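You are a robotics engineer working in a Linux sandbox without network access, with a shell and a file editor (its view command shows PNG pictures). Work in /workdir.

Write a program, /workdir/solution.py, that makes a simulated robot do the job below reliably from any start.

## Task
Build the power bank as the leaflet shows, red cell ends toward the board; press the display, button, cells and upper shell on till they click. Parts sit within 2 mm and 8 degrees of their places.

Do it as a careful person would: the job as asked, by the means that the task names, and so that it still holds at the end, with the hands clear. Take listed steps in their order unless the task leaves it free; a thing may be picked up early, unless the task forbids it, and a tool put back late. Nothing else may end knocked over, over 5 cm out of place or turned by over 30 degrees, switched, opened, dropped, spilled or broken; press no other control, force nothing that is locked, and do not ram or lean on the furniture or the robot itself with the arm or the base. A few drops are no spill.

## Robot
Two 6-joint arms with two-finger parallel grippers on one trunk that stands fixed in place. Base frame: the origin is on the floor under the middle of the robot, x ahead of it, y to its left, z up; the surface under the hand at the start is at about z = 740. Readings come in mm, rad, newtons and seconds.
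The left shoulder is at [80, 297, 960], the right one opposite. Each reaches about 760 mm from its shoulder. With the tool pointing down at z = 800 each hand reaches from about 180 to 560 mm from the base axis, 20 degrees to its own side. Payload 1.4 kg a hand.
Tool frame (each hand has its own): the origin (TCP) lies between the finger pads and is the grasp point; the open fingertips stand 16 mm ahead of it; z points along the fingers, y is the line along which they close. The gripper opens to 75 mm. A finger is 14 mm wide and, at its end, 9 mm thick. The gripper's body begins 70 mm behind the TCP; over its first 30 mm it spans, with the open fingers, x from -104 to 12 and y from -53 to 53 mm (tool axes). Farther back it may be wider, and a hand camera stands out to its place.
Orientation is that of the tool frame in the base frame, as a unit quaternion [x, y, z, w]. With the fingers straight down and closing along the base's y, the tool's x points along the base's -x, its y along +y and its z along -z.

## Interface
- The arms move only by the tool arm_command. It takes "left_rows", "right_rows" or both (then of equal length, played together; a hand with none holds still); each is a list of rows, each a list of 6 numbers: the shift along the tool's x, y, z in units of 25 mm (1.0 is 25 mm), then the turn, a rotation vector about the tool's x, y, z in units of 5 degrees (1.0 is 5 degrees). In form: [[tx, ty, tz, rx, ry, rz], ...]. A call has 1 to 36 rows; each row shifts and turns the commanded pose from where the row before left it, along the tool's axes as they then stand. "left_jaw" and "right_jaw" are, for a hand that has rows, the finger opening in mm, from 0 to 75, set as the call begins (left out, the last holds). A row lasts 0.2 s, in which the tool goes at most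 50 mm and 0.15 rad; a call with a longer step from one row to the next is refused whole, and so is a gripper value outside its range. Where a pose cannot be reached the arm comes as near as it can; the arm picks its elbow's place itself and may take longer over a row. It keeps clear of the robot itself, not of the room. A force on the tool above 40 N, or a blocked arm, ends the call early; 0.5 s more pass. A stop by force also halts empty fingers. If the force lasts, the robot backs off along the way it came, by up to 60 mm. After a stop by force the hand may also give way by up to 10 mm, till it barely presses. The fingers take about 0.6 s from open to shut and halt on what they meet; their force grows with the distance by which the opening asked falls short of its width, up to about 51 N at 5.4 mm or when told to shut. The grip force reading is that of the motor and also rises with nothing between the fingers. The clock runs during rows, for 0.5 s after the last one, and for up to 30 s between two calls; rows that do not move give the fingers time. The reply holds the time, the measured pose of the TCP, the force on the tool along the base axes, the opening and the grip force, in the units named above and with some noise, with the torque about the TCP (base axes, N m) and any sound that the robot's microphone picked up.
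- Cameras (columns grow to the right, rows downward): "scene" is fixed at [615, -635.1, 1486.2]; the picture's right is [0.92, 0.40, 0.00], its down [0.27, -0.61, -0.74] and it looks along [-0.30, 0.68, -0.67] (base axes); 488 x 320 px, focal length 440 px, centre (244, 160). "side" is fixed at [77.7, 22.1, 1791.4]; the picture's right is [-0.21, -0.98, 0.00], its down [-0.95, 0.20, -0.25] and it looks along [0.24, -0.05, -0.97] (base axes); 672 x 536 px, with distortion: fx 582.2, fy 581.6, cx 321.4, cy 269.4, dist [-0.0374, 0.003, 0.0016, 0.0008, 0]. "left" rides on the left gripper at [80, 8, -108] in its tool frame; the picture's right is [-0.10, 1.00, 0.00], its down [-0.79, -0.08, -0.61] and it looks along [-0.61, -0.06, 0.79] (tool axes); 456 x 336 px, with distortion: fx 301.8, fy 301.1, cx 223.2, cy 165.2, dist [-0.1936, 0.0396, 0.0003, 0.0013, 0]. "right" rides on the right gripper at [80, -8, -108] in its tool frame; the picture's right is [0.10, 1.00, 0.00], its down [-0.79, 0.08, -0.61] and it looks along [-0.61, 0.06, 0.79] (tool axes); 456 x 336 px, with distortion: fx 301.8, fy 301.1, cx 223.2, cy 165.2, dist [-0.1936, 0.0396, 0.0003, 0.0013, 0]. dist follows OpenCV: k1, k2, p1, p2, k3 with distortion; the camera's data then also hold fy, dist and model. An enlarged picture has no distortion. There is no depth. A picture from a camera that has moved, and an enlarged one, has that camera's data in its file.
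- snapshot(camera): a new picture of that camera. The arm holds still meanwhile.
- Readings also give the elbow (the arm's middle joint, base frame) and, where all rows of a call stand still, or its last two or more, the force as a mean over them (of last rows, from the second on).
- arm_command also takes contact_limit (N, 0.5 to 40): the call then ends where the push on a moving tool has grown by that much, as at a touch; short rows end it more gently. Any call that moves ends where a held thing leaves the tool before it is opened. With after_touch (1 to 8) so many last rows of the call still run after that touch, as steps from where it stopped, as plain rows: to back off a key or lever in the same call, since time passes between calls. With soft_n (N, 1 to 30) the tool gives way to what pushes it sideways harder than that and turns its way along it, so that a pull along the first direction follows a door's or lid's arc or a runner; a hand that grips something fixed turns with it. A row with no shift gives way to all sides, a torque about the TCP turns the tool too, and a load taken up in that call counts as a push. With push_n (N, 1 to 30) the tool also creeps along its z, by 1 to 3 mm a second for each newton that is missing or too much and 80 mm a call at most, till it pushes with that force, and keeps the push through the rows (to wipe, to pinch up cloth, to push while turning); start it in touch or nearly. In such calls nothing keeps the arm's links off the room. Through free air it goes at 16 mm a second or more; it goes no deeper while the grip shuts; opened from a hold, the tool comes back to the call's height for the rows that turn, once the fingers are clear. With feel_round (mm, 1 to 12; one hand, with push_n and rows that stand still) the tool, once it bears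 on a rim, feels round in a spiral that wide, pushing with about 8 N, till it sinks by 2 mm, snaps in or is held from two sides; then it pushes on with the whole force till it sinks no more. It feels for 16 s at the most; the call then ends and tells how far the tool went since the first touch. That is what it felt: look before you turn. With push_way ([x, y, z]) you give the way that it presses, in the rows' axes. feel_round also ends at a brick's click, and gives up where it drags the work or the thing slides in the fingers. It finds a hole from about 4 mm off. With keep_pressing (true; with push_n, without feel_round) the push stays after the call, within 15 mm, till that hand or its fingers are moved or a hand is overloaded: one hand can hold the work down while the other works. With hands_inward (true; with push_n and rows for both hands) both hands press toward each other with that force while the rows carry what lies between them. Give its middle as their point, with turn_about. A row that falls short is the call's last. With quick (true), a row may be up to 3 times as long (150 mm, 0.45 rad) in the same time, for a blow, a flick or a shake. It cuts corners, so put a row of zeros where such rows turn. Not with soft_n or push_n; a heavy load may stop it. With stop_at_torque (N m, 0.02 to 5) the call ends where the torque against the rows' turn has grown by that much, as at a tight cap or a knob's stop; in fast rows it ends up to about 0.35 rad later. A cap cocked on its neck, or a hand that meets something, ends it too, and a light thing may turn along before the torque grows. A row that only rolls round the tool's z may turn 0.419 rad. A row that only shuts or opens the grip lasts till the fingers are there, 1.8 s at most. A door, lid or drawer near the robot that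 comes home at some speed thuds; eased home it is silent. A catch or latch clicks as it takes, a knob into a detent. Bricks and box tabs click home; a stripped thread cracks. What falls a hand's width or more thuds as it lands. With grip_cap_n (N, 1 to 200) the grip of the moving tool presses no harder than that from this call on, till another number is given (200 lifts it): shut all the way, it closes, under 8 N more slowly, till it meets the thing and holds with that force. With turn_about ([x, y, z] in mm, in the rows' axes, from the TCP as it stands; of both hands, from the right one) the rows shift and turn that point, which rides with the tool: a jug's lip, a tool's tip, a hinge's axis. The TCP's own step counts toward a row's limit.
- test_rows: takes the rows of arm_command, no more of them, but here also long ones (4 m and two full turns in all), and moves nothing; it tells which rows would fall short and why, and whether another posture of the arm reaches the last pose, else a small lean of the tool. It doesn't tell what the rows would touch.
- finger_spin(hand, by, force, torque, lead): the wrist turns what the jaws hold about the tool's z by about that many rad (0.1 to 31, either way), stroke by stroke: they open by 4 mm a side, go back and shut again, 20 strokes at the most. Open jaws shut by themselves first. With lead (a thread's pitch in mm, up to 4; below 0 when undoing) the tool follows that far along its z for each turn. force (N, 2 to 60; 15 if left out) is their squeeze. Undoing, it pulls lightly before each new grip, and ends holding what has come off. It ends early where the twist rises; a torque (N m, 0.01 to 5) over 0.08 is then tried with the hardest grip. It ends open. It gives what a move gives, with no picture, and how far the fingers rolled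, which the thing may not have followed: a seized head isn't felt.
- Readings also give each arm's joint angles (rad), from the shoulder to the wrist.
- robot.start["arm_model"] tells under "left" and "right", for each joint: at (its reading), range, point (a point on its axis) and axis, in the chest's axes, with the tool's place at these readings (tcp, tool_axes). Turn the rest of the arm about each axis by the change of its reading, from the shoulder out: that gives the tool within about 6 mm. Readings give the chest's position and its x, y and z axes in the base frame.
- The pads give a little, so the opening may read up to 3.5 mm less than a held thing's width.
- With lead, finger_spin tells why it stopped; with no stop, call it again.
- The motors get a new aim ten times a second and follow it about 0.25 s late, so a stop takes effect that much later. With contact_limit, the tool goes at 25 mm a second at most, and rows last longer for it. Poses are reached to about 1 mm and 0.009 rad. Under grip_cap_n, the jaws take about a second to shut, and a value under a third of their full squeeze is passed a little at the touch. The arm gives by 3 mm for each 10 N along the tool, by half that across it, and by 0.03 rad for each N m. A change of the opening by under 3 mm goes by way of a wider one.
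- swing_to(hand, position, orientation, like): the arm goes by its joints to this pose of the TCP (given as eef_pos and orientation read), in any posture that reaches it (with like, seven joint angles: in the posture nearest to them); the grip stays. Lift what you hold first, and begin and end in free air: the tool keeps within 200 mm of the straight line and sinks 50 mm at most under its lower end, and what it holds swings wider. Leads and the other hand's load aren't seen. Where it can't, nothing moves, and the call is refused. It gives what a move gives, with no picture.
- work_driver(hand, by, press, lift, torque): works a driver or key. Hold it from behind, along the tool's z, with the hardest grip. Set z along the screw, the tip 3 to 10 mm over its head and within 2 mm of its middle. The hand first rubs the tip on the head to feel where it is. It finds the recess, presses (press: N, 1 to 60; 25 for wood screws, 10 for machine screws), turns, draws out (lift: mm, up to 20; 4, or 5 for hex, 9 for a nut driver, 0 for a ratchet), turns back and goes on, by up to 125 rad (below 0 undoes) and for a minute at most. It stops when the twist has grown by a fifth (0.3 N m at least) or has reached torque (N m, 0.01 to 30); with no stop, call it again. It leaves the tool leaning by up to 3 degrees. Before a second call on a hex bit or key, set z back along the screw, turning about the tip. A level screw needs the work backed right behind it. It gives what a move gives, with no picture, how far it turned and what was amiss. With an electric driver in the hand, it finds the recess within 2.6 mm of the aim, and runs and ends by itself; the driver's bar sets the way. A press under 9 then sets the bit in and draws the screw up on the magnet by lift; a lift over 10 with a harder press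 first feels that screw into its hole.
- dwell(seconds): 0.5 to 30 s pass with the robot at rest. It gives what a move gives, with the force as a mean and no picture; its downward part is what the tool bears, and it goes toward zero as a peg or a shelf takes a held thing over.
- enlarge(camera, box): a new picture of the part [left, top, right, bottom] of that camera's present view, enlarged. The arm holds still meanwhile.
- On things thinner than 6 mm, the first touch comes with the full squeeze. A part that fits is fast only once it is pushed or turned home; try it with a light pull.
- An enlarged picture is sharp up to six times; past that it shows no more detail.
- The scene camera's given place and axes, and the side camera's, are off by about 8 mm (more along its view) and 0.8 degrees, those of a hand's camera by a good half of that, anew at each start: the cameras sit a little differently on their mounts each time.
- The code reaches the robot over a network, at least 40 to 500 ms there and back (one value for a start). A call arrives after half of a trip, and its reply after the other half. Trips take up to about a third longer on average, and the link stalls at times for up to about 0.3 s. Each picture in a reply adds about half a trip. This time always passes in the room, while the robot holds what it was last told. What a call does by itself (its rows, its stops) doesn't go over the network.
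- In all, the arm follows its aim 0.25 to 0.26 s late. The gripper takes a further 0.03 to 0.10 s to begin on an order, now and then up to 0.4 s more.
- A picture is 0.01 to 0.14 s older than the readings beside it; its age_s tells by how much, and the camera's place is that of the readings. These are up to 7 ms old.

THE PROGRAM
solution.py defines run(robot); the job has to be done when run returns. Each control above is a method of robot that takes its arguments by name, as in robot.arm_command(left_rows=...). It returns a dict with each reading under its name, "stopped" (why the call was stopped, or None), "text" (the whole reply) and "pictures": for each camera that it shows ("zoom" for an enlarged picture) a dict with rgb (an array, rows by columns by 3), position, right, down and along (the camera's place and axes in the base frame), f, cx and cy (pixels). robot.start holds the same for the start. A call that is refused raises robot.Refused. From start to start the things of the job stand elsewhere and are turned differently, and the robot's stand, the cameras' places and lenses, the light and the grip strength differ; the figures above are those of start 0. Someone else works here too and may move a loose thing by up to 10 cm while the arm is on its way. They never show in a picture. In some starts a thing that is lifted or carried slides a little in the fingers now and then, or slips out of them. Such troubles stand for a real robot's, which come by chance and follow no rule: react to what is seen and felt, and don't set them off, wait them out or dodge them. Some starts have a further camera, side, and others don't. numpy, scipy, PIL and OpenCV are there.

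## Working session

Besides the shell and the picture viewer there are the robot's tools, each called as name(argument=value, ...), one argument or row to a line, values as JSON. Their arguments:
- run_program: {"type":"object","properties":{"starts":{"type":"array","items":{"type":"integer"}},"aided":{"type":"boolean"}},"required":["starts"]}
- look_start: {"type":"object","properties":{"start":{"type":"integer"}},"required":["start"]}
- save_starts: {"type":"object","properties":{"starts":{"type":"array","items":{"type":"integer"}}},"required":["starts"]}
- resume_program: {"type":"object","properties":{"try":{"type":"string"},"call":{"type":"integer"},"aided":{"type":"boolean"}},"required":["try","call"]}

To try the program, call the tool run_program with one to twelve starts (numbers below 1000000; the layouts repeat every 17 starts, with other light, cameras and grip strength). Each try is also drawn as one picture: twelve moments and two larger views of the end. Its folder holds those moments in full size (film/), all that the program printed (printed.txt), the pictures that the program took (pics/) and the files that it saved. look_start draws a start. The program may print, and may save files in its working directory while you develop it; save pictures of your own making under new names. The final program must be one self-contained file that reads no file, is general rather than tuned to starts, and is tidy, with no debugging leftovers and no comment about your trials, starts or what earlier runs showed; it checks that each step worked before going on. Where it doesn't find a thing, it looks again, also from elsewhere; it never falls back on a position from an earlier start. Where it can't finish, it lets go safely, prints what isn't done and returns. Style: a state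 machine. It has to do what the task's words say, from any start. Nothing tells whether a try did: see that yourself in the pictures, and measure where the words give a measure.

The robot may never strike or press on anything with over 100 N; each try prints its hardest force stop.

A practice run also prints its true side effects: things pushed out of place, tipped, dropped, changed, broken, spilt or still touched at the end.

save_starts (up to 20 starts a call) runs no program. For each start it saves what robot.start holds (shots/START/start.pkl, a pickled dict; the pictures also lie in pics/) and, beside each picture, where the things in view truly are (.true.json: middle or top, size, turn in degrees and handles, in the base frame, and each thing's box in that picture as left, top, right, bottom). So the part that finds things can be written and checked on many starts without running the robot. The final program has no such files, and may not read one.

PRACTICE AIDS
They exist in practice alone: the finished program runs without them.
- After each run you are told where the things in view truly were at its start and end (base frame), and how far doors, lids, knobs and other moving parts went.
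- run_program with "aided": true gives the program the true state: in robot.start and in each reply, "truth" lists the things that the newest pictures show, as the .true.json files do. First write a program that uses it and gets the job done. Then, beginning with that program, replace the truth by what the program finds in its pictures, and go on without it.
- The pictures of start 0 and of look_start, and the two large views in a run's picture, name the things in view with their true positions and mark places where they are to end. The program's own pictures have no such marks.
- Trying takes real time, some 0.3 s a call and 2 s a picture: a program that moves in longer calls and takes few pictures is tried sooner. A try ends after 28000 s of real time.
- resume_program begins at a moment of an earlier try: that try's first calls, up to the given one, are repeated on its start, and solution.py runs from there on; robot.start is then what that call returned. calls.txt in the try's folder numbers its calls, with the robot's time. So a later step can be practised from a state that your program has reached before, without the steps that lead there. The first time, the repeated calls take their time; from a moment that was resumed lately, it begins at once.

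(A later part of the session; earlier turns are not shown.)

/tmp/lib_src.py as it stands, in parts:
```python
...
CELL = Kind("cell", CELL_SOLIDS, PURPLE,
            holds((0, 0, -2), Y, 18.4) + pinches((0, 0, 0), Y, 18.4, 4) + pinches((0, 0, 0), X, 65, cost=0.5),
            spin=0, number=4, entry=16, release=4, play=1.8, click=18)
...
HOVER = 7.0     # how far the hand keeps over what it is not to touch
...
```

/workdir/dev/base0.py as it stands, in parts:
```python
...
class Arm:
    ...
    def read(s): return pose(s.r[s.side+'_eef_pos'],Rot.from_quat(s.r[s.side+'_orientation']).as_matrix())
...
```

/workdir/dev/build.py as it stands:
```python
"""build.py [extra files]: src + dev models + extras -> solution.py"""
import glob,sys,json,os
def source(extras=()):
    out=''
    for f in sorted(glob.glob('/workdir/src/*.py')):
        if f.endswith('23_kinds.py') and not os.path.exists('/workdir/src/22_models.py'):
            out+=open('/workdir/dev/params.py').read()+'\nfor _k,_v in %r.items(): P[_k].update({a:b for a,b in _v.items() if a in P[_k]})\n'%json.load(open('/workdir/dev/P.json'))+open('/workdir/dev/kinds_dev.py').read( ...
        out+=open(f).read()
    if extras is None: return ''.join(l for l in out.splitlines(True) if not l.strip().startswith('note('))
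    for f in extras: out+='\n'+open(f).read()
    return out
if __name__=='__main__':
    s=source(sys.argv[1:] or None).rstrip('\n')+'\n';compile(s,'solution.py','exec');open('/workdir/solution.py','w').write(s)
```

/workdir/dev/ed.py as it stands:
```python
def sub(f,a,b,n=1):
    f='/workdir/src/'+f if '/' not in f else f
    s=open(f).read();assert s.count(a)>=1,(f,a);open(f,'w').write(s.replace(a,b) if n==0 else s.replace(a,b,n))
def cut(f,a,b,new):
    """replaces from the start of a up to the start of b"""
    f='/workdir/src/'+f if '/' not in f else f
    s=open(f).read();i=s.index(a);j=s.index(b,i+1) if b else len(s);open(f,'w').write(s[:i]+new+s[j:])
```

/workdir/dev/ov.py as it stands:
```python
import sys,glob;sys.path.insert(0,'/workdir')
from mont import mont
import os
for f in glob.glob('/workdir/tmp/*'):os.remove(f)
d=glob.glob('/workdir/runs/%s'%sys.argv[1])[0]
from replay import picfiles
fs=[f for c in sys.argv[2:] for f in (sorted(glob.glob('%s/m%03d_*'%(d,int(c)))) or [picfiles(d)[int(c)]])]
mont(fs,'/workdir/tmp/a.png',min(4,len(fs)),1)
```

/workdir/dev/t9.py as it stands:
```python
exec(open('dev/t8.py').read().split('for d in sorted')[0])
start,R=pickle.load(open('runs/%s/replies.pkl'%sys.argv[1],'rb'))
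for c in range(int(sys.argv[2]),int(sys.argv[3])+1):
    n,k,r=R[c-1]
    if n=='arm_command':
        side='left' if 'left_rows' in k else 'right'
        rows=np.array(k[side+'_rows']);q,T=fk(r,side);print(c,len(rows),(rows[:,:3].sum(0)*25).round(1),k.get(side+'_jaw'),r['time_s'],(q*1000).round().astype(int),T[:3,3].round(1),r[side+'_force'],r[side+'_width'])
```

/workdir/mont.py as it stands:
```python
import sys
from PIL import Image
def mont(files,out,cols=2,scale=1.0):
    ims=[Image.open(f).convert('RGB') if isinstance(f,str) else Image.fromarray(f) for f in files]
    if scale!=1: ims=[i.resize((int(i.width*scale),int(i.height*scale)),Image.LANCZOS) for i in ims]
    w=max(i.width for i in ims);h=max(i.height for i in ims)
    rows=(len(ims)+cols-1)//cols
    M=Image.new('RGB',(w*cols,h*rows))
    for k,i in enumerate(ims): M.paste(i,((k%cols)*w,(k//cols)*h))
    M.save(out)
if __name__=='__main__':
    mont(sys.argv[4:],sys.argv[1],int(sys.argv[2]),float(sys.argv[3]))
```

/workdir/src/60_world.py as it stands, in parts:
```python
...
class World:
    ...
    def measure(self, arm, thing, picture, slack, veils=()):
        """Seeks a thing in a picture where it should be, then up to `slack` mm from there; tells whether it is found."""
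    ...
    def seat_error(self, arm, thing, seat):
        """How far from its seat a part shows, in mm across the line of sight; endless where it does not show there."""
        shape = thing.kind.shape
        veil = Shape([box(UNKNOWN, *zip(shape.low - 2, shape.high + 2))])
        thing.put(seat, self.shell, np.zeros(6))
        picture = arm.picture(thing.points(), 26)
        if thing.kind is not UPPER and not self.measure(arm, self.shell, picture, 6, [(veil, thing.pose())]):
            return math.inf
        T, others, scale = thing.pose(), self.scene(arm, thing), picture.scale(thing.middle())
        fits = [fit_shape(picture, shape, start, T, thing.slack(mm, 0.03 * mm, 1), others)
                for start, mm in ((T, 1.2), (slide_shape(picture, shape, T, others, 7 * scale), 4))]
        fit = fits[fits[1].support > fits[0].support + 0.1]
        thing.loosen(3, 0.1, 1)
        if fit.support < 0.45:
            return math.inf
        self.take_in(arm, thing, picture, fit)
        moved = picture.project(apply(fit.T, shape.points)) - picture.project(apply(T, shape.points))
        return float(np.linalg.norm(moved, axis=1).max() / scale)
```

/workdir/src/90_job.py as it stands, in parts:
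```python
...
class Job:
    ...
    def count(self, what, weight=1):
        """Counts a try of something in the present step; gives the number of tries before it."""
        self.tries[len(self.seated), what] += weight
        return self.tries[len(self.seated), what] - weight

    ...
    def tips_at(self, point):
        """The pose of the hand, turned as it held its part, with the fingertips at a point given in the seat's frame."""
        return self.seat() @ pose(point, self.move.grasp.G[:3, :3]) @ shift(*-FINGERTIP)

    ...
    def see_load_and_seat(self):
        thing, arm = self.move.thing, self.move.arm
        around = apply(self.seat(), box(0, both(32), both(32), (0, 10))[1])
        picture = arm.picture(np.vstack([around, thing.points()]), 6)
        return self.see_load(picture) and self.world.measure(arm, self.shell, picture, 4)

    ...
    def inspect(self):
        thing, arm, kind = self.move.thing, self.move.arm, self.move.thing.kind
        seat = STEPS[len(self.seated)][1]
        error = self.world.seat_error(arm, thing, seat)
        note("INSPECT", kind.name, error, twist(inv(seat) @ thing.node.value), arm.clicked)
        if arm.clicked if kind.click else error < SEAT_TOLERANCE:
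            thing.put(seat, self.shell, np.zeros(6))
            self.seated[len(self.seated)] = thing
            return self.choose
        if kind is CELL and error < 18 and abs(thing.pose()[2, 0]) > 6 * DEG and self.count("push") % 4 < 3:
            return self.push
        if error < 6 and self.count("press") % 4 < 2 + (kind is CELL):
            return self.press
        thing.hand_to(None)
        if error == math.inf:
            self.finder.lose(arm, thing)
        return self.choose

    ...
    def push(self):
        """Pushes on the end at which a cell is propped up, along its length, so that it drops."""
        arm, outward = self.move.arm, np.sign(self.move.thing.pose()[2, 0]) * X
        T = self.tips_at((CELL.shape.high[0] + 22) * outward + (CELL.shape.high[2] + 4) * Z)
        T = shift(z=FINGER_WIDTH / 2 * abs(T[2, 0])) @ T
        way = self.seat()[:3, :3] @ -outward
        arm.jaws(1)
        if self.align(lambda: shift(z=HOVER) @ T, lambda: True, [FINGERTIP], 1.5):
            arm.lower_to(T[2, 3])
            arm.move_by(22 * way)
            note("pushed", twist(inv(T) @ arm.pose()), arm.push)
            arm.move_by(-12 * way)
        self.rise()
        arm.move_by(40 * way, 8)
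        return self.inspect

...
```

```bash
cd /workdir; awk '$1>=262 && $1<=312' runs/031_start14/notes.txt | grep -vE "rec " | cut -c1-120; python3 dev/t9.py 031_start14 271 284 | cut -c1-150; cd dev; python3 ov.py 031_start14 272 285 298 311
```

```text
265   see lower shell 0.72 80 [-1.8 -0.7 0.8 | -0.1 0.1 -0.2]
267   see cell 0.79 58 [-0.4 0.1 0.8 | -0.1 0.7 -0.1]
267 in hand [2.7, -0.0, -0.2] [0.0, 0.9, -0.0] 10.87
267   see lower shell 0.82 131 [-1.6 1.0 -0.2 | -0.1 -0.0 0.1]
267 align 0 2.32 [-2.0 -1.2 0.3 | 0.2 0.6 -0.0]
269   see cell 0.67 61 [0.1 -0.1 -0.2 | 0.1 -0.3 0.1]
269 in hand [2.7, -0.0, -0.1] [-0.0, 0.8, -0.1] 10.72
269   see lower shell 0.85 152 [-0.5 0.6 0.0 | 0.1 -0.0 0.0]
269 align 1 0.50 [-0.3 0.4 -0.5 | -0.1 -0.1 0.0]
272 down 0.38 [2.9 -0.0 11.1 | 0.1 0.1 0.1] 1.60 False
273   see cell 0.63 57 [0.8 0.0 0.1 | 0.0 -2.3 -0.1]
273 caught? True [3.6 0.0 0.3 | 0.1 -3.0 -0.0] 1.95
273 BLIND
278   see lower shell 0.87 161 [-1.3 -1.0 0.8 | -0.3 -0.0 0.0]
278   see cell 0.91 86 [5.3 0.2 2.6 | -0.0 -11.7 1.0]
278 INSPECT cell 9.17 [5.3 0.2 2.5 | 0.0 -11.4 1.0] False
280 align 0 4.30 [2.5 3.4 -2.6 | -0.5 0.0 -0.0]
281 align 1 0.81 [-0.2 -0.7 -0.7 | 0.3 -0.1 0.1]
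284 pushed [20.1 -2.2 5.6 | 0.5 0.3 0.1] -1.60
289   see lower shell 0.64 110 [-0.5 0.8 0.9 | -0.0 -0.1 0.5]
289   see cell 0.86 79 [-7.0 0.4 2.3 | 0.0 -10.8 1.1]
289 INSPECT cell 11.61 [-6.4 0.4 1.7 | 0.0 -10.5 1.1] False
291 align 0 1.58 [0.0 -1.5 0.4 | 0.1 0.0 0.1]
292 align 1 0.74 [-0.7 0.2 0.6 | -0.1 0.1 -0.0]
295 pushed [21.5 -1.6 6.0 | 0.1 0.6 -0.2] -1.70
300   see lower shell 0.64 105 [-0.9 0.8 0.7 | -0.0 -0.1 0.4]
300   see cell 0.91 80 [-7.2 0.3 2.0 | -0.0 -10.9 1.2]
300 INSPECT cell 11.97 [-6.7 0.3 1.5 | 0.0 -10.5 1.2] False
302 align 0 3.17 [3.0 -0.6 1.4 | 0.2 0.4 0.2]
303 align 1 0.70 [0.6 0.3 -0.7 | -0.1 -0.1 -0.2]
306 pushed [21.0 -1.1 5.0 | 0.2 0.3 -0.2] -2.10
311   see lower shell 0.62 106 [-0.1 0.3 0.2 | -0.0 -0.1 0.4]
311   see cell 0.87 86 [-8.6 0.3 1.9 | -0.0 -11.1 1.2]
311 INSPECT cell 14.00 [-7.1 0.3 1.6 | 0.0 -10.7 1.2] False
311 MOVE cell left 0 True 34.46
271 6 [ 0.1 -0.1  3.8] None 451.8 [-929  609 1866  634  -10  365] [275.3  41.  779.8] [2.5, -3.4, 0.4] 17.4
272 5 [ 0.1 -0.1  2.3] None 453.5 [-930  614 1868  632  -10  363] [274.2  41.8 777.8] [-0.3, 0.7, 1.6] 17.4
274 1 [0. 0. 0.] 22.0 455.0 [-929  614 1866  634  -12  365] [275.   41.9 778.2] [-1.5, 0.8, 3.0] 22.5
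275 11 [ -1.    0.6 -25.4] None 457.9 [-927  574 1840  698  -12  365] [276.5  41.1 797.5] [-3.4, 2.1, -0.4] 22.6
276 6 [-0.2  0.1 -6.2] None 460.5 [-927  559 1833  716  -12  365] [276.9  40.5 804. ] [0.9, -1.3, -1.8] 22.6
277 1 [0. 0. 0.] 75.0 461.8 [-929  559 1833  719  -12  365] [276.   40.6 804.2] [-0.6, 0.3, -1.9] 74.8
279 1 [0. 0. 0.] 1.0 463.6 [-927  559 1833  721  -10  365] [275.9  41.3 804.2] [0.0, 0.0, -1.0] 0.0
280 29 [-49.1  -1.   17.6] None 470.1 [-970  737 1583  803  -19  321] [289.1  -4.1 791.9] [-3.8, 4.4, 0.1] 0.0
281 28 [-3.2 -3.2  3.5] None 476.4 [-976  747 1573  806   -5  318] [285.9  -7.8 790. ] [-2.3, 4.5, 0.1] 0.0
282 7 [ 0.1 -0.1  5.6] None 478.4 [-976  759 1578  789   -5  318] [286.   -7.9 784.1] [-0.9, 2.0, 0.7] 0.0
283 5 [ 0.1 -0.   1.7] None 480.1 [-976  761 1581  782   -5  318] [286.1  -8.1 782.5] [-0.8, 1.4, 0.2] 0.0
284 13 [22.3  0.4 -0.3] None 483.4 [-963  717 1691  726   -5  330] [279.3  11.3 776.7] [3.6, -4.6, -1.6] 0.0Traceback (most recent call last):
  File "/workdir/dev/ov.py", line 7, in <module>
    fs=[f for c in sys.argv[2:] for f in (sorted(glob.glob('%s/m%03d_*'%(d,int(c)))) or [picfiles(d)[int(c)]])]
                                                                                         ~~~~~~~~~~~^^^^^^^^
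KeyError: 272
```

```bash
cd /workdir/dev; python3 ov.py 031_start14 278 289 300 311; ls ../tmp
```

```text
a.png
```

View /workdir/tmp/a.png

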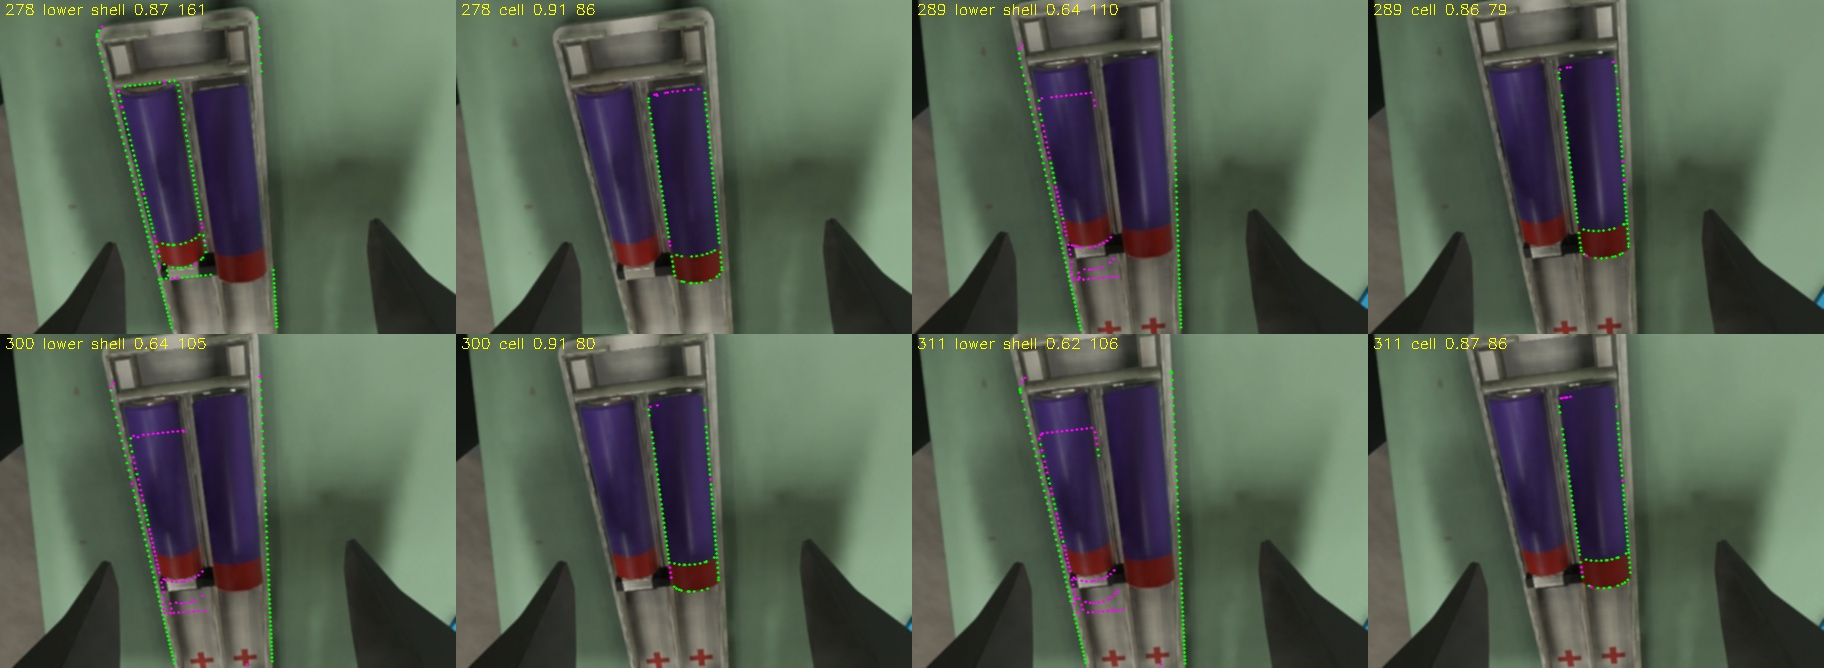

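```bash
cd /workdir; cat > /tmp/e.py <<'E'
exec(open('/workdir/dev/ed.py').read())
sub('90_job.py','''        T = self.tips_at((CELL.shape.high[0] + 22) * outward + (CELL.shape.high[2] + 4) * Z)
''','''        T = self.tips_at((CELL.shape.high[0] + 22) * outward + (CELL.shape.high[2] + HOVER) * Z)
''')
sub('90_job.py','self.count("push") % 4 < 3','self.count("push") % 6 < 5')
sub('90_job.py','self.world.measure(arm, self.shell, picture, 4)','self.world.measure(arm, self.shell, picture, 9)')
sub('60_world.py','self.measure(arm, self.shell, picture, 6, [(veil','self.measure(arm, self.shell, picture, 14, [(veil')
E
python3 /tmp/e.py; python3 dev/build.py dev/hooks.py; sed -n '/^def slide_shape/,/^def /p' src/30_vision.py | head -50
```

```text
def slide_shape(picture, shape, T, others=(), reach=40):
    """A shape's pose, moved across the picture to where its outline best parts its colours."""
    outline = find_outline(picture, shape, T, others, most=80)
    if len(outline.points) < 8:
        return T
    keep = slice(None, None, max(1, len(outline.points) // 120))
    pixels, normals, inner, outer = (a[keep] for a in (outline.pixels, outline.normals, outline.inner, outline.outer))
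    best = np.zeros(2)
    for stride in (max(reach / 10, 1.5), 1.0):
        steps = np.arange(-reach, reach + 0.1, stride)
        shifts = best + np.stack(np.meshgrid(steps, steps), -1).reshape(-1, 2)
        scores = 0
        for way, wanted, unwanted in ((-1, inner, outer), (1, outer, inner)):
            probes = pixels + way * (1.5 + stride * 0.7) * normals + shifts[:, None]
            yes, no = picture.suits(wanted, probes), picture.suits(unwanted, probes)
            scores = scores + (picture.holds(probes) * (yes - no) / (yes + no + 0.02)).mean(1) / 2
        best, reach = shifts[(scores - 1e-4 * np.abs(shifts).sum(1)).argmax()], math.ceil(stride)
    middle = apply(T, outline.points.mean(0))
    before, after = picture.rays(picture.project(middle) + np.array([(0, 0), best]))
    eye = picture.eye[:3, 3]
    return shift(*eye) @ pose(rotation=rotation_onto(before, after)) @ shift(*-eye) @ T
```

run_program(
  starts=[183,186,187,195,191,193,194,202,192,198,188,197],
)

```text
start 183: the program ran to its end; ended at 1507 s after 763 calls; force stops 0; side effects: none; picture: runs/032_start183/film.png
truly, at the start (base frame, mm): white lower shell middle [328.0, -134.0, 747.0], turned -136.0 degrees; black contact bar middle [263.0, -94.0, 748.0], turned 160.0 degrees; yellow torch module middle [478.0, -199.0, 751.0], turned 49.0 degrees; green charger board middle [225.0, -345.0, 744.0], turned -104.0 degrees; blue charge display middle [450.0, -160.0, 750.0], turned -73.0 degrees; red button cap middle [589.0, -104.0, 751.0], turned 24.0 degrees; purple cell middle [508.0, -27.0, 751.0], turned 172.0 degrees; purple cell middle [202.0, -213.0, 749.0], turned -127.0 degrees; purple cell middle [383.0, 34.0, 749.0], turned 139.0 degrees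; purple cell middle [288.0, -220.0, 749.0], turned 44.0 degrees; grey upper shell middle [581.0, 121.0, 748.0], turned 14.0 degrees; leaflet middle [593.0, -398.0, 873.0], turned -150.0 degrees
truly, at the end (base frame, mm): white lower shell middle [326.0, -134.0, 747.0], turned -136.0 degrees; black contact bar middle [333.0, -128.0, 750.0], turned 45.0 degrees; yellow torch module middle [387.0, -74.0, 751.0], turned -136.0 degrees; green charger board middle [183.0, -385.0, 744.0], turned -106.0 degrees; blue charge display middle [450.0, -160.0, 750.0], turned -73.0 degrees; red button cap middle [589.0, -104.0, 751.0], turned 24.0 degrees; purple cell middle [508.0, -27.0, 751.0], turned 172.0 degrees; purple cell middle [202.0, -213.0, 749.0], turned -127.0 degrees; purple cell middle [383.0, 34.0, 749.0], turned 139.0 degrees; purple cell middle [288.0, -220.0, 749.0], turned 44.0 degrees; grey upper shell middle [581.0, 121.0, 748.0], turned 14.0 degrees
Interrupted: the right arm finds no way
Interrupted: the right arm was stopped: out of reach
Not done, as the board was not found. Still to be fitted: board, display, button, cell, cell, cell, cell, upper shell.

start 186: the program ran to its end; ended at 1559 s after 720 calls; force stops 0; side effects: none; picture: runs/032_start186/film.png
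truly, at the start (base frame, mm): white lower shell middle [275.0, -23.0, 747.0], turned -101.0 degrees; black contact bar middle [421.0, -160.0, 742.0], turned 79.0 degrees; yellow torch module middle [203.0, 141.0, 748.0], turned 102.0 degrees; green charger board middle [533.0, 82.0, 744.0], turned -164.0 degrees; blue charge display middle [494.0, 185.0, 749.0], turned -108.0 degrees; red button cap middle [249.0, 158.0, 748.0], turned -49.0 degrees; purple cell middle [462.0, 87.0, 752.0], turned 79.0 degrees; purple cell middle [305.0, -156.0, 749.0], turned -165.0 degrees; purple cell middle [273.0, 145.0, 749.0], turned 107.0 degrees; purple cell middle [484.0, -199.0, 749.0], turned 2.0 degrees; grey upper shell middle [300.0, 327.0, 748.0], turned 44.0 degrees; red banana plug middle [380.0, -328.0, 745.0], turned -90.0 degrees; red test lead middle [270.0, -360.0, 743.0]; leaflet middle [682.0, 43.0, 873.0], turned -91.0 degrees; red banana plug middle [380.0, -392.0, 745.0], turned -90.0 degrees
truly, at the end (base frame, mm): white lower shell middle [273.0, -26.0, 747.0], turned -102.0 degrees; black contact bar middle [275.0, -16.0, 750.0], turned 78.0 degrees; yellow torch module middle [290.0, 58.0, 751.0], turned -101.0 degrees; green charger board middle [257.0, -101.0, 749.0], turned -102.0 degrees; blue charge display middle [251.0, -92.0, 754.0], turned -101.0 degrees; red button cap middle [271.0, -96.0, 757.0], turned 34.0 degrees; purple cell middle [256.0, -50.0, 752.0], turned -102.0 degrees; purple cell middle [293.0, 16.0, 752.0], turned -102.0 degrees; purple cell middle [271.0, 21.0, 752.0], turned -101.0 degrees; purple cell middle [278.0, -54.0, 752.0], turned -101.0 degrees; grey upper shell middle [273.0, -26.0, 755.0], turned -102.0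 degrees; red banana plug middle [380.0, -328.0, 745.0], turned -90.0 degrees; red test lead middle [270.0, -360.0, 743.0]; red banana plug middle [380.0, -392.0, 745.0], turned -90.0 degrees
The power bank is built.

start 187: the program ran to its end; ended at 1651 s after 725 calls; force stops 0; side effects: none; picture: runs/032_start187/film.png
truly, at the start (base frame, mm): white lower shell middle [291.0, -83.0, 747.0], turned -114.0 degrees; black contact bar middle [553.0, 36.0, 744.0], turned 0.0 degrees; yellow torch module middle [435.0, 43.0, 751.0], turned 63.0 degrees; green charger board middle [380.0, 233.0, 746.0], turned -154.0 degrees; blue charge display middle [491.0, -74.0, 750.0], turned 47.0 degrees; red button cap middle [223.0, 167.0, 748.0], turned -58.0 degrees; purple cell middle [290.0, 221.0, 749.0], turned 165.0 degrees; purple cell middle [381.0, 158.0, 751.0], turned -175.0 degrees; purple cell middle [511.0, 203.0, 752.0], turned -150.0 degrees; purple cell middle [272.0, 325.0, 749.0], turned -97.0 degrees; grey upper shell middle [329.0, 409.0, 748.0], turned -6.0 degrees; red test lead middle [320.0, -360.0, 743.0]; red banana plug middle [430.0, -392.0, 745.0], turned -90.0 degrees; black banana plug middle [430.0, -458.0, 745.0], turned -90.0 degrees; red banana plug middle [430.0, -328.0, 745.0], turned -90.0 degrees
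truly, at the end (base frame, mm): white lower shell middle [283.0, -80.0, 747.0], turned -117.0 degrees; black contact bar middle [287.0, -71.0, 750.0], turned 63.0 degrees; yellow torch module middle [322.0, -4.0, 751.0], turned -117.0 degrees; green charger board middle [247.0, -147.0, 749.0], turned -117.0 degrees; blue charge display middle [244.0, -138.0, 754.0], turned 63.0 degrees; red button cap middle [262.0, -147.0, 757.0], turned -137.0 degrees; purple cell middle [280.0, -108.0, 752.0], turned -117.0 degrees; purple cell middle [313.0, -44.0, 752.0], turned -117.0 degrees; purple cell middle [261.0, -98.0, 752.0], turned -117.0 degrees; purple cell middle [293.0, -34.0, 752.0], turned -117.0 degrees; grey upper shell middle [283.0, -80.0, 755.0], turned -117.0 degrees; red test lead middle [320.0, -360.0, 743.0]; red banana plug middle [430.0, -328.0, 745.0], turned -90.0 degrees; red banana plug middle [430.0, -392.0, 745.0], turned -90.0 degrees
The power bank is built.

start 195: the program ran to its end; ended at 2008 s after 954 calls; force stops 0; side effects: none; picture: runs/032_start195/film.png
truly, at the start (base frame, mm): white lower shell middle [281.0, 8.0, 747.0], turned 138.0 degrees; black contact bar middle [430.0, 59.0, 751.0], turned -163.0 degrees; yellow torch module middle [487.0, 1.0, 751.0], turned -129.0 degrees; green charger board middle [275.0, -132.0, 744.0], turned 92.0 degrees; blue charge display middle [549.0, -37.0, 749.0], turned 136.0 degrees; red button cap middle [548.0, 22.0, 744.0], turned 92.0 degrees; purple cell middle [328.0, 174.0, 749.0], turned 116.0 degrees; purple cell middle [224.0, 181.0, 749.0], turned 68.0 degrees; purple cell middle [528.0, 177.0, 752.0], turned 120.0 degrees; purple cell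 middle [457.0, 354.0, 749.0], turned 80.0 degrees; grey upper shell middle [322.0, 347.0, 748.0], turned 146.0 degrees; red test lead middle [320.0, -410.0, 743.0]; red banana plug middle [430.0, -378.0, 745.0], turned -90.0 degrees; red banana plug middle [430.0, -442.0, 745.0], turned -90.0 degrees; leaflet middle [710.0, 66.0, 873.0], turned -96.0 degrees
truly, at the end (base frame, mm): white lower shell middle [351.0, -3.0, 747.0], turned 81.0 degrees; black contact bar middle [350.0, -13.0, 750.0], turned 81.0 degrees; yellow torch module middle [338.0, -88.0, 751.0], turned 81.0 degrees; green charger board middle [364.0, 72.0, 749.0], turned 81.0 degrees; blue charge display middle [370.0, 64.0, 754.0], turned 81.0 degrees; red button cap middle [350.0, 67.0, 757.0], turned 94.0 degrees; purple cell middle [355.0, -49.0, 752.0], turned 81.0 degrees; purple cell middle [345.0, 25.0, 752.0], turned 81.0 degrees; purple cell middle [366.0, 21.0, 752.0], turned 81.0 degrees; purple cell middle [333.0, -46.0, 752.0], turned 81.0 degrees; grey upper shell middle [351.0, -3.0, 755.0], turned 81.0 degrees; red test lead middle [320.0, -410.0, 743.0]; red banana plug middle [430.0, -378.0, 745.0], turned -90.0 degrees
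The power bank is built.

start 191: the program ran to its end; ended at 1614 s after 791 calls; force stops 0; side effects: none; picture: runs/032_start191/film.png
truly, at the start (base frame, mm): white lower shell middle [429.0, 41.0, 747.0], turned -131.0 degrees; black contact bar middle [477.0, -11.0, 751.0], turned 106.0 degrees; yellow torch module middle [300.0, -179.0, 748.0], turned 48.0 degrees; green charger board middle [458.0, -85.0, 747.0], turned -76.0 degrees; blue charge display middle [649.0, -68.0, 747.0], turned 169.0 degrees; red button cap middle [360.0, -63.0, 748.0], turned 35.0 degrees; purple cell middle [503.0, 203.0, 749.0], turned 100.0 degrees; purple cell middle [700.0, 50.0, 752.0], turned 51.0 degrees; purple cell middle [588.0, -96.0, 752.0], turned -108.0 degrees; purple cell middle [273.0, -24.0, 749.0], turned 87.0 degrees; grey upper shell middle [657.0, 209.0, 748.0], turned 147.0 degrees; red banana plug middle [168.0, -369.0, 745.0], turned -135.0 degrees; red banana plug middle [213.0, -324.0, 745.0], turned -135.0 degrees; wiring chart middle [292.0, -731.0, 873.0], turned -135.0 degrees; red test lead middle [113.0, -269.0, 743.0]
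truly, at the end (base frame, mm): white lower shell middle [432.0, 44.0, 747.0], turned -131.0 degrees; black contact bar middle [437.0, 51.0, 750.0], turned 49.0 degrees; yellow torch module middle [487.0, 109.0, 751.0], turned -131.0 degrees; green charger board middle [381.0, -14.0, 749.0], turned -130.0 degrees; blue charge display middle [381.0, -4.0, 754.0], turned -129.0 degrees; red button cap middle [396.0, -17.0, 757.0], turned -109.0 degrees; purple cell middle [469.0, 71.0, 752.0], turned -131.0 degrees; purple cell middle [423.0, 16.0, 752.0], turned -131.0 degrees; purple cell middle [406.0, 31.0, 752.0], turned -131.0 degrees; purple cell middle [453.0, 85.0, 752.0], turned -131.0 degrees; grey upper shell middle [432.0, 44.0, 755.0], turned -131.0 degrees; red banana plug middle [213.0, -324.0, 745.0], turned -135.0 degrees; red banana plug middle [168.0, -369.0, 745.0], turned -135.0 degrees
The power bank is built.

start 193: the program ran to its end; ended at 1871 s after 816 calls; force stops 0; side effects: none; picture: runs/032_start193/film.png
truly, at the start (base frame, mm): white lower shell middle [436.0, 66.0, 747.0], turned 90.0 degrees; black contact bar middle [701.0, 23.0, 750.0], turned -71.0 degrees; yellow torch module middle [704.0, 142.0, 748.0], turned -48.0 degrees; green charger board middle [524.0, -189.0, 744.0], turned 149.0 degrees; blue charge display middle [498.0, -99.0, 747.0], turned 129.0 degrees; red button cap middle [604.0, 209.0, 751.0], turned 13.0 degrees; purple cell middle [478.0, 252.0, 749.0], turned -17.0 degrees; purple cell middle [638.0, -42.0, 752.0], turned -57.0 degrees; purple cell middle [670.0, 230.0, 752.0], turned -51.0 degrees; purple cell middle [522.0, 68.0, 751.0], turned 47.0 degrees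; grey upper shell middle [513.0, 384.0, 748.0], turned 34.0 degrees; red test lead middle [470.0, -360.0, 743.0]; red banana plug middle [579.0, -392.0, 745.0], turned -90.0 degrees; black banana plug middle [580.0, -458.0, 745.0], turned -90.0 degrees; red banana plug middle [579.0, -328.0, 745.0], turned -90.0 degrees
truly, at the end (base frame, mm): white lower shell middle [441.0, 65.0, 747.0], turned 89.0 degrees; black contact bar middle [441.0, 56.0, 750.0], turned 89.0 degrees; yellow torch module middle [440.0, -20.0, 751.0], turned 89.0 degrees; green charger board middle [443.0, 142.0, 749.0], turned 89.0 degrees; blue charge display middle [450.0, 134.0, 754.0], turned -91.0 degrees; red button cap middle [430.0, 135.0, 757.0], turned 119.0 degrees; purple cell middle [452.0, 20.0, 752.0], turned 89.0 degrees; purple cell middle [453.0, 92.0, 752.0], turned 89.0 degrees; purple cell middle [431.0, 92.0, 752.0], turned 89.0 degrees; purple cell middle [429.0, 20.0, 752.0], turned 89.0 degrees; grey upper shell middle [441.0, 65.0, 755.0], turned 89.0 degrees
The power bank is built.

start 194: the program ran to its end; ended at 2401 s after 970 calls; force stops 0; side effects: none; picture: runs/032_start194/film.png
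truly, at the start (base frame, mm): white lower shell middle [465.0, 50.0, 747.0], turned 136.0 degrees; black contact bar middle [347.0, -94.0, 748.0], turned -102.0 degrees; yellow torch module middle [321.0, -12.0, 748.0], turned 81.0 degrees; green charger board middle [383.0, 15.0, 744.0], turned -40.0 degrees; blue charge display middle [383.0, -263.0, 750.0], turned 126.0 degrees; red button cap middle [349.0, -393.0, 748.0], turned -60.0 degrees; purple cell middle [566.0, 40.0, 751.0], turned 119.0 degrees; purple cell middle [285.0, -176.0, 749.0], turned -12.0 degrees; purple cell middle [500.0, -141.0, 752.0], turned -65.0 degrees; purple cell middle [698.0, 142.0, 749.0], turned -49.0 degrees; grey upper shell middle [555.0, 165.0, 748.0], turned 43.0 degrees; red banana plug middle [213.0, -394.0, 745.0], turned -135.0 degrees; red test lead middle [113.0, -340.0, 743.0]; red banana plug middle [168.0, -440.0, 745.0], turned -135.0 degrees
truly, at the end (base frame, mm): white lower shell middle [468.0, 52.0, 747.0], turned 137.0 degrees; black contact bar middle [475.0, 46.0, 750.0], turned -44.0 degrees; yellow torch module middle [531.0, -6.0, 751.0], turned 137.0 degrees; green charger board middle [413.0, 105.0, 749.0], turned 137.0 degrees; blue charge display middle [423.0, 105.0, 754.0], turned -43.0 degrees; red button cap middle [410.0, 90.0, 757.0], turned 98.0 degrees; purple cell middle [508.0, 29.0, 752.0], turned 137.0 degrees; purple cell middle [456.0, 79.0, 752.0], turned 137.0 degrees; purple cell middle [493.0, 13.0, 752.0], turned 137.0 degrees; purple cell middle [441.0, 63.0, 752.0], turned 137.0 degrees; grey upper shell middle [468.0, 52.0, 755.0], turned 136.0 degrees; red banana plug middle [213.0, -394.0, 745.0], turned -135.0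 degrees
The power bank is built.

start 202: the program ran to its end; ended at 1510 s after 716 calls; force stops 0; side effects: none; picture: runs/032_start202/film.png
truly, at the start (base frame, mm): white lower shell middle [491.0, 150.0, 747.0], turned 85.0 degrees; black contact bar middle [704.0, -41.0, 750.0], turned -45.0 degrees; yellow torch module middle [489.0, 2.0, 748.0], turned -134.0 degrees; green charger board middle [606.0, 48.0, 747.0], turned -80.0 degrees; blue charge display middle [595.0, 143.0, 750.0], turned 130.0 degrees; red button cap middle [639.0, 111.0, 751.0], turned -109.0 degrees; purple cell middle [547.0, 432.0, 749.0], turned -97.0 degrees; purple cell middle [503.0, -78.0, 749.0], turned -13.0 degrees; purple cell middle [393.0, 276.0, 749.0], turned 41.0 degrees; purple cell middle [409.0, 191.0, 749.0], turned 74.0 degrees; grey upper shell middle [412.0, 425.0, 748.0], turned 118.0 degrees; red test lead middle [470.0, -310.0, 743.0]; red banana plug middle [580.0, -342.0, 745.0], turned -90.0 degrees; black banana plug middle [580.0, -408.0, 745.0], turned -90.0 degrees; red banana plug middle [580.0, -278.0, 745.0], turned -90.0 degrees
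truly, at the end (base frame, mm): white lower shell middle [490.0, 150.0, 747.0], turned 84.0 degrees; black contact bar middle [489.0, 141.0, 750.0], turned -95.0 degrees; yellow torch module middle [482.0, 65.0, 751.0], turned 84.0 degrees; green charger board middle [497.0, 226.0, 749.0], turned 84.0 degrees; blue charge display middle [504.0, 219.0, 754.0], turned 84.0 degrees; red button cap middle [484.0, 220.0, 757.0], turned -141.0 degrees; purple cell middle [504.0, 176.0, 752.0], turned 84.0 degrees; purple cell middle [482.0, 178.0, 752.0], turned 85.0 degrees; purple cell middle [497.0, 104.0, 752.0], turned 84.0 degrees; purple cell middle [475.0, 106.0, 752.0], turned 84.0 degrees; grey upper shell middle [490.0, 150.0, 755.0], turned 84.0 degrees
The power bank is built.

start 192: the program ran to its end; ended at 1346 s after 673 calls; force stops 0; side effects: none; picture: runs/032_start192/film.png
truly, at the start (base frame, mm): white lower shell middle [339.0, 1.0, 747.0], turned 75.0 degrees; black contact bar middle [260.0, -150.0, 748.0], turned -30.0 degrees; yellow torch module middle [539.0, -29.0, 751.0], turned -134.0 degrees; green charger board middle [388.0, -184.0, 751.0], turned -36.0 degrees; blue charge display middle [650.0, 51.0, 750.0], turned 99.0 degrees; red button cap middle [280.0, -266.0, 748.0], turned -46.0 degrees; purple cell middle [478.0, -177.0, 752.0], turned -71.0 degrees; purple cell middle [412.0, 132.0, 749.0], turned 76.0 degrees; purple cell middle [492.0, -110.0, 752.0], turned -47.0 degrees; purple cell middle [491.0, -306.0, 749.0], turned 137.0 degrees; grey upper shell middle [565.0, 208.0, 748.0], turned 45.0 degrees; red test lead middle [113.0, -269.0, 743.0]; red banana plug middle [168.0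, -369.0, 745.0], turned -135.0 degrees
truly, at the end (base frame, mm): white lower shell middle [356.0, -1.0, 747.0], turned 72.0 degrees; black contact bar middle [354.0, -10.0, 750.0], turned -107.0 degrees; yellow torch module middle [330.0, -82.0, 751.0], turned 72.0 degrees; green charger board middle [380.0, 72.0, 749.0], turned 72.0 degrees; blue charge display middle [384.0, 63.0, 754.0], turned 73.0 degrees; red button cap middle [365.0, 69.0, 757.0], turned 61.0 degrees; purple cell middle [332.0, -40.0, 752.0], turned 72.0 degrees; purple cell middle [353.0, -47.0, 752.0], turned 72.0 degrees; purple cell middle [375.0, 21.0, 752.0], turned 72.0 degrees; purple cell middle [354.0, 28.0, 752.0], turned 72.0 degrees; grey upper shell middle [356.0, -1.0, 755.0], turned 72.0 degrees; red banana plug middle [168.0, -369.0, 745.0], turned -135.0 degrees
The power bank is built.

start 198: the program ran to its end; ended at 1696 s after 805 calls; force stops 0; side effects: none; picture: runs/032_start198/film.png
truly, at the start (base frame, mm): white lower shell middle [434.0, 11.0, 747.0], turned -134.0 degrees; black contact bar middle [678.0, -113.0, 748.0], turned -10.0 degrees; yellow torch module middle [323.0, -88.0, 748.0], turned 55.0 degrees; green charger board middle [553.0, -222.0, 746.0], turned 104.0 degrees; blue charge display middle [478.0, -77.0, 750.0], turned -40.0 degrees; red button cap middle [598.0, -81.0, 751.0], turned 119.0 degrees; purple cell middle [615.0, -146.0, 752.0], turned -145.0 degrees; purple cell middle [385.0, -291.0, 752.0], turned -174.0 degrees; purple cell middle [556.0, 125.0, 749.0], turned -134.0 degrees; purple cell middle [465.0, -207.0, 752.0], turned 53.0 degrees; grey upper shell middle [508.0,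 187.0, 748.0], turned -133.0 degrees; red banana plug middle [213.0, -394.0, 745.0], turned -135.0 degrees; red test lead middle [113.0, -340.0, 743.0]; red banana plug middle [168.0, -440.0, 745.0], turned -135.0 degrees; leaflet middle [741.0, -282.0, 873.0], turned -126.0 degrees; black banana plug middle [121.0, -486.0, 745.0], turned -135.0 degrees
truly, at the end (base frame, mm): white lower shell middle [437.0, 15.0, 747.0], turned -132.0 degrees; black contact bar middle [443.0, 22.0, 750.0], turned 48.0 degrees; yellow torch module middle [494.0, 79.0, 751.0], turned -132.0 degrees; green charger board middle [386.0, -41.0, 749.0], turned -132.0 degrees; blue charge display middle [386.0, -31.0, 754.0], turned -132.0 degrees; red button cap middle [401.0, -45.0, 757.0], turned 124.0 degrees; purple cell middle [411.0, 3.0, 752.0], turned -132.0 degrees; purple cell middle [459.0, 56.0, 752.0], turned -132.0 degrees; purple cell middle [427.0, -12.0, 752.0], turned -132.0 degrees; purple cell middle [475.0, 41.0, 752.0], turned -132.0 degrees; grey upper shell middle [437.0, 15.0, 755.0], turned -132.0 degrees; red banana plug middle [213.0, -394.0, 745.0], turned -135.0 degrees
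Interrupted: the right arm was stopped: stopped in row 12 (right hand): the held thing left the tool; the commanded pose is now the measured one
The power bank is built.

start 188: the program ran to its end; ended at 1950 s after 854 calls; force stops 0; side effects: none; picture: runs/032_start188/film.png
truly, at the start (base frame, mm): white lower shell middle [349.0, -147.0, 747.0], turned -82.0 degrees; black contact bar middle [502.0, 121.0, 751.0], turned -130.0 degrees; yellow torch module middle [544.0, 15.0, 751.0], turned -92.0 degrees; green charger board middle [604.0, -37.0, 746.0], turned -24.0 degrees; blue charge display middle [598.0, 15.0, 749.0], turned 51.0 degrees; red button cap middle [548.0, 122.0, 751.0], turned -168.0 degrees; purple cell middle [369.0, 188.0, 749.0], turned -71.0 degrees; purple cell middle [382.0, 56.0, 749.0], turned -103.0 degrees; purple cell middle [422.0, 193.0, 749.0], turned -91.0 degrees; purple cell middle [313.0, 126.0, 749.0], turned -104.0 degrees; grey upper shell middle [417.0, 357.0, 748.0], turned 21.0 degrees; red test lead middle [370.0, -410.0, 743.0]; black banana plug middle [480.0, -508.0, 745.0], turned -90.0 degrees; red banana plug middle [480.0, -442.0, 745.0], turned -90.0 degrees; red banana plug middle [480.0, -378.0, 745.0], turned -90.0 degrees
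truly, at the end (base frame, mm): white lower shell middle [350.0, -150.0, 747.0], turned -82.0 degrees; black contact bar middle [348.0, -141.0, 750.0], turned 98.0 degrees; yellow torch module middle [338.0, -66.0, 751.0], turned -82.0 degrees; green charger board middle [360.0, -226.0, 749.0], turned -82.0 degrees; blue charge display middle [352.0, -220.0, 754.0], turned -84.0 degrees; red button cap middle [372.0, -217.0, 757.0], turned 20.0 degrees; purple cell middle [364.0, -175.0, 752.0], turned -82.0 degrees; purple cell middle [354.0, -104.0, 752.0], turned -82.0 degrees; purple cell middle [342.0, -178.0, 752.0], turned -82.0 degrees; purple cell middle [332.0, -107.0, 752.0], turned -82.0 degrees; grey upper shell middle [350.0, -150.0, 755.0], turned -82.0 degrees; red test lead middle [370.0, -410.0, 743.0]
The power bank is built.

start 197: the program ran to its end; ended at 1143 s after 589 calls; force stops 0; side effects: none; picture: runs/032_start197/film.png
truly, at the start (base frame, mm): white lower shell middle [339.0, -6.0, 747.0], turned -1.0 degrees; black contact bar middle [547.0, 93.0, 751.0], turned -178.0 degrees; yellow torch module middle [405.0, 158.0, 748.0], turned -10.0 degrees; green charger board middle [322.0, 67.0, 744.0], turned 76.0 degrees; blue charge display middle [349.0, -78.0, 747.0], turned -58.0 degrees; red button cap middle [513.0, 39.0, 751.0], turned -163.0 degrees; purple cell middle [290.0, 291.0, 749.0], turned -73.0 degrees; purple cell middle [463.0, 314.0, 749.0], turned -28.0 degrees; purple cell middle [333.0, 171.0, 749.0], turned -75.0 degrees; purple cell middle [448.0, -181.0, 752.0], turned -6.0 degrees; grey upper shell middle [353.0, 340.0, 748.0], turned 89.0 degrees; red test lead middle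 [370.0, -410.0, 743.0]; red banana plug middle [480.0, -378.0, 745.0], turned -90.0 degrees
truly, at the end (base frame, mm): white lower shell middle [335.0, -17.0, 747.0], turned -3.0 degrees; black contact bar middle [326.0, -16.0, 750.0], turned -4.0 degrees; yellow torch module middle [250.0, -12.0, 751.0], turned -3.0 degrees; green charger board middle [412.0, -21.0, 749.0], turned -3.0 degrees; blue charge display middle [404.0, -28.0, 754.0], turned -2.0 degrees; red button cap middle [406.0, -8.0, 757.0], turned 135.0 degrees; purple cell middle [363.0, -7.0, 752.0], turned -3.0 degrees; purple cell middle [291.0, -3.0, 752.0], turned -3.0 degrees; purple cell middle [290.0, -25.0, 752.0], turned -3.0 degrees; purple cell middle [361.0, -29.0, 752.0], turned -3.0 degrees; grey upper shell middle [335.0, -17.0, 755.0], turned -3.0 degrees; red test lead middle [370.0, -410.0, 743.0]
Interrupted: the left arm was stopped: stopped in row 14 (left hand): the held thing left the tool; the commanded pose is now the measured one
The power bank is built.
```

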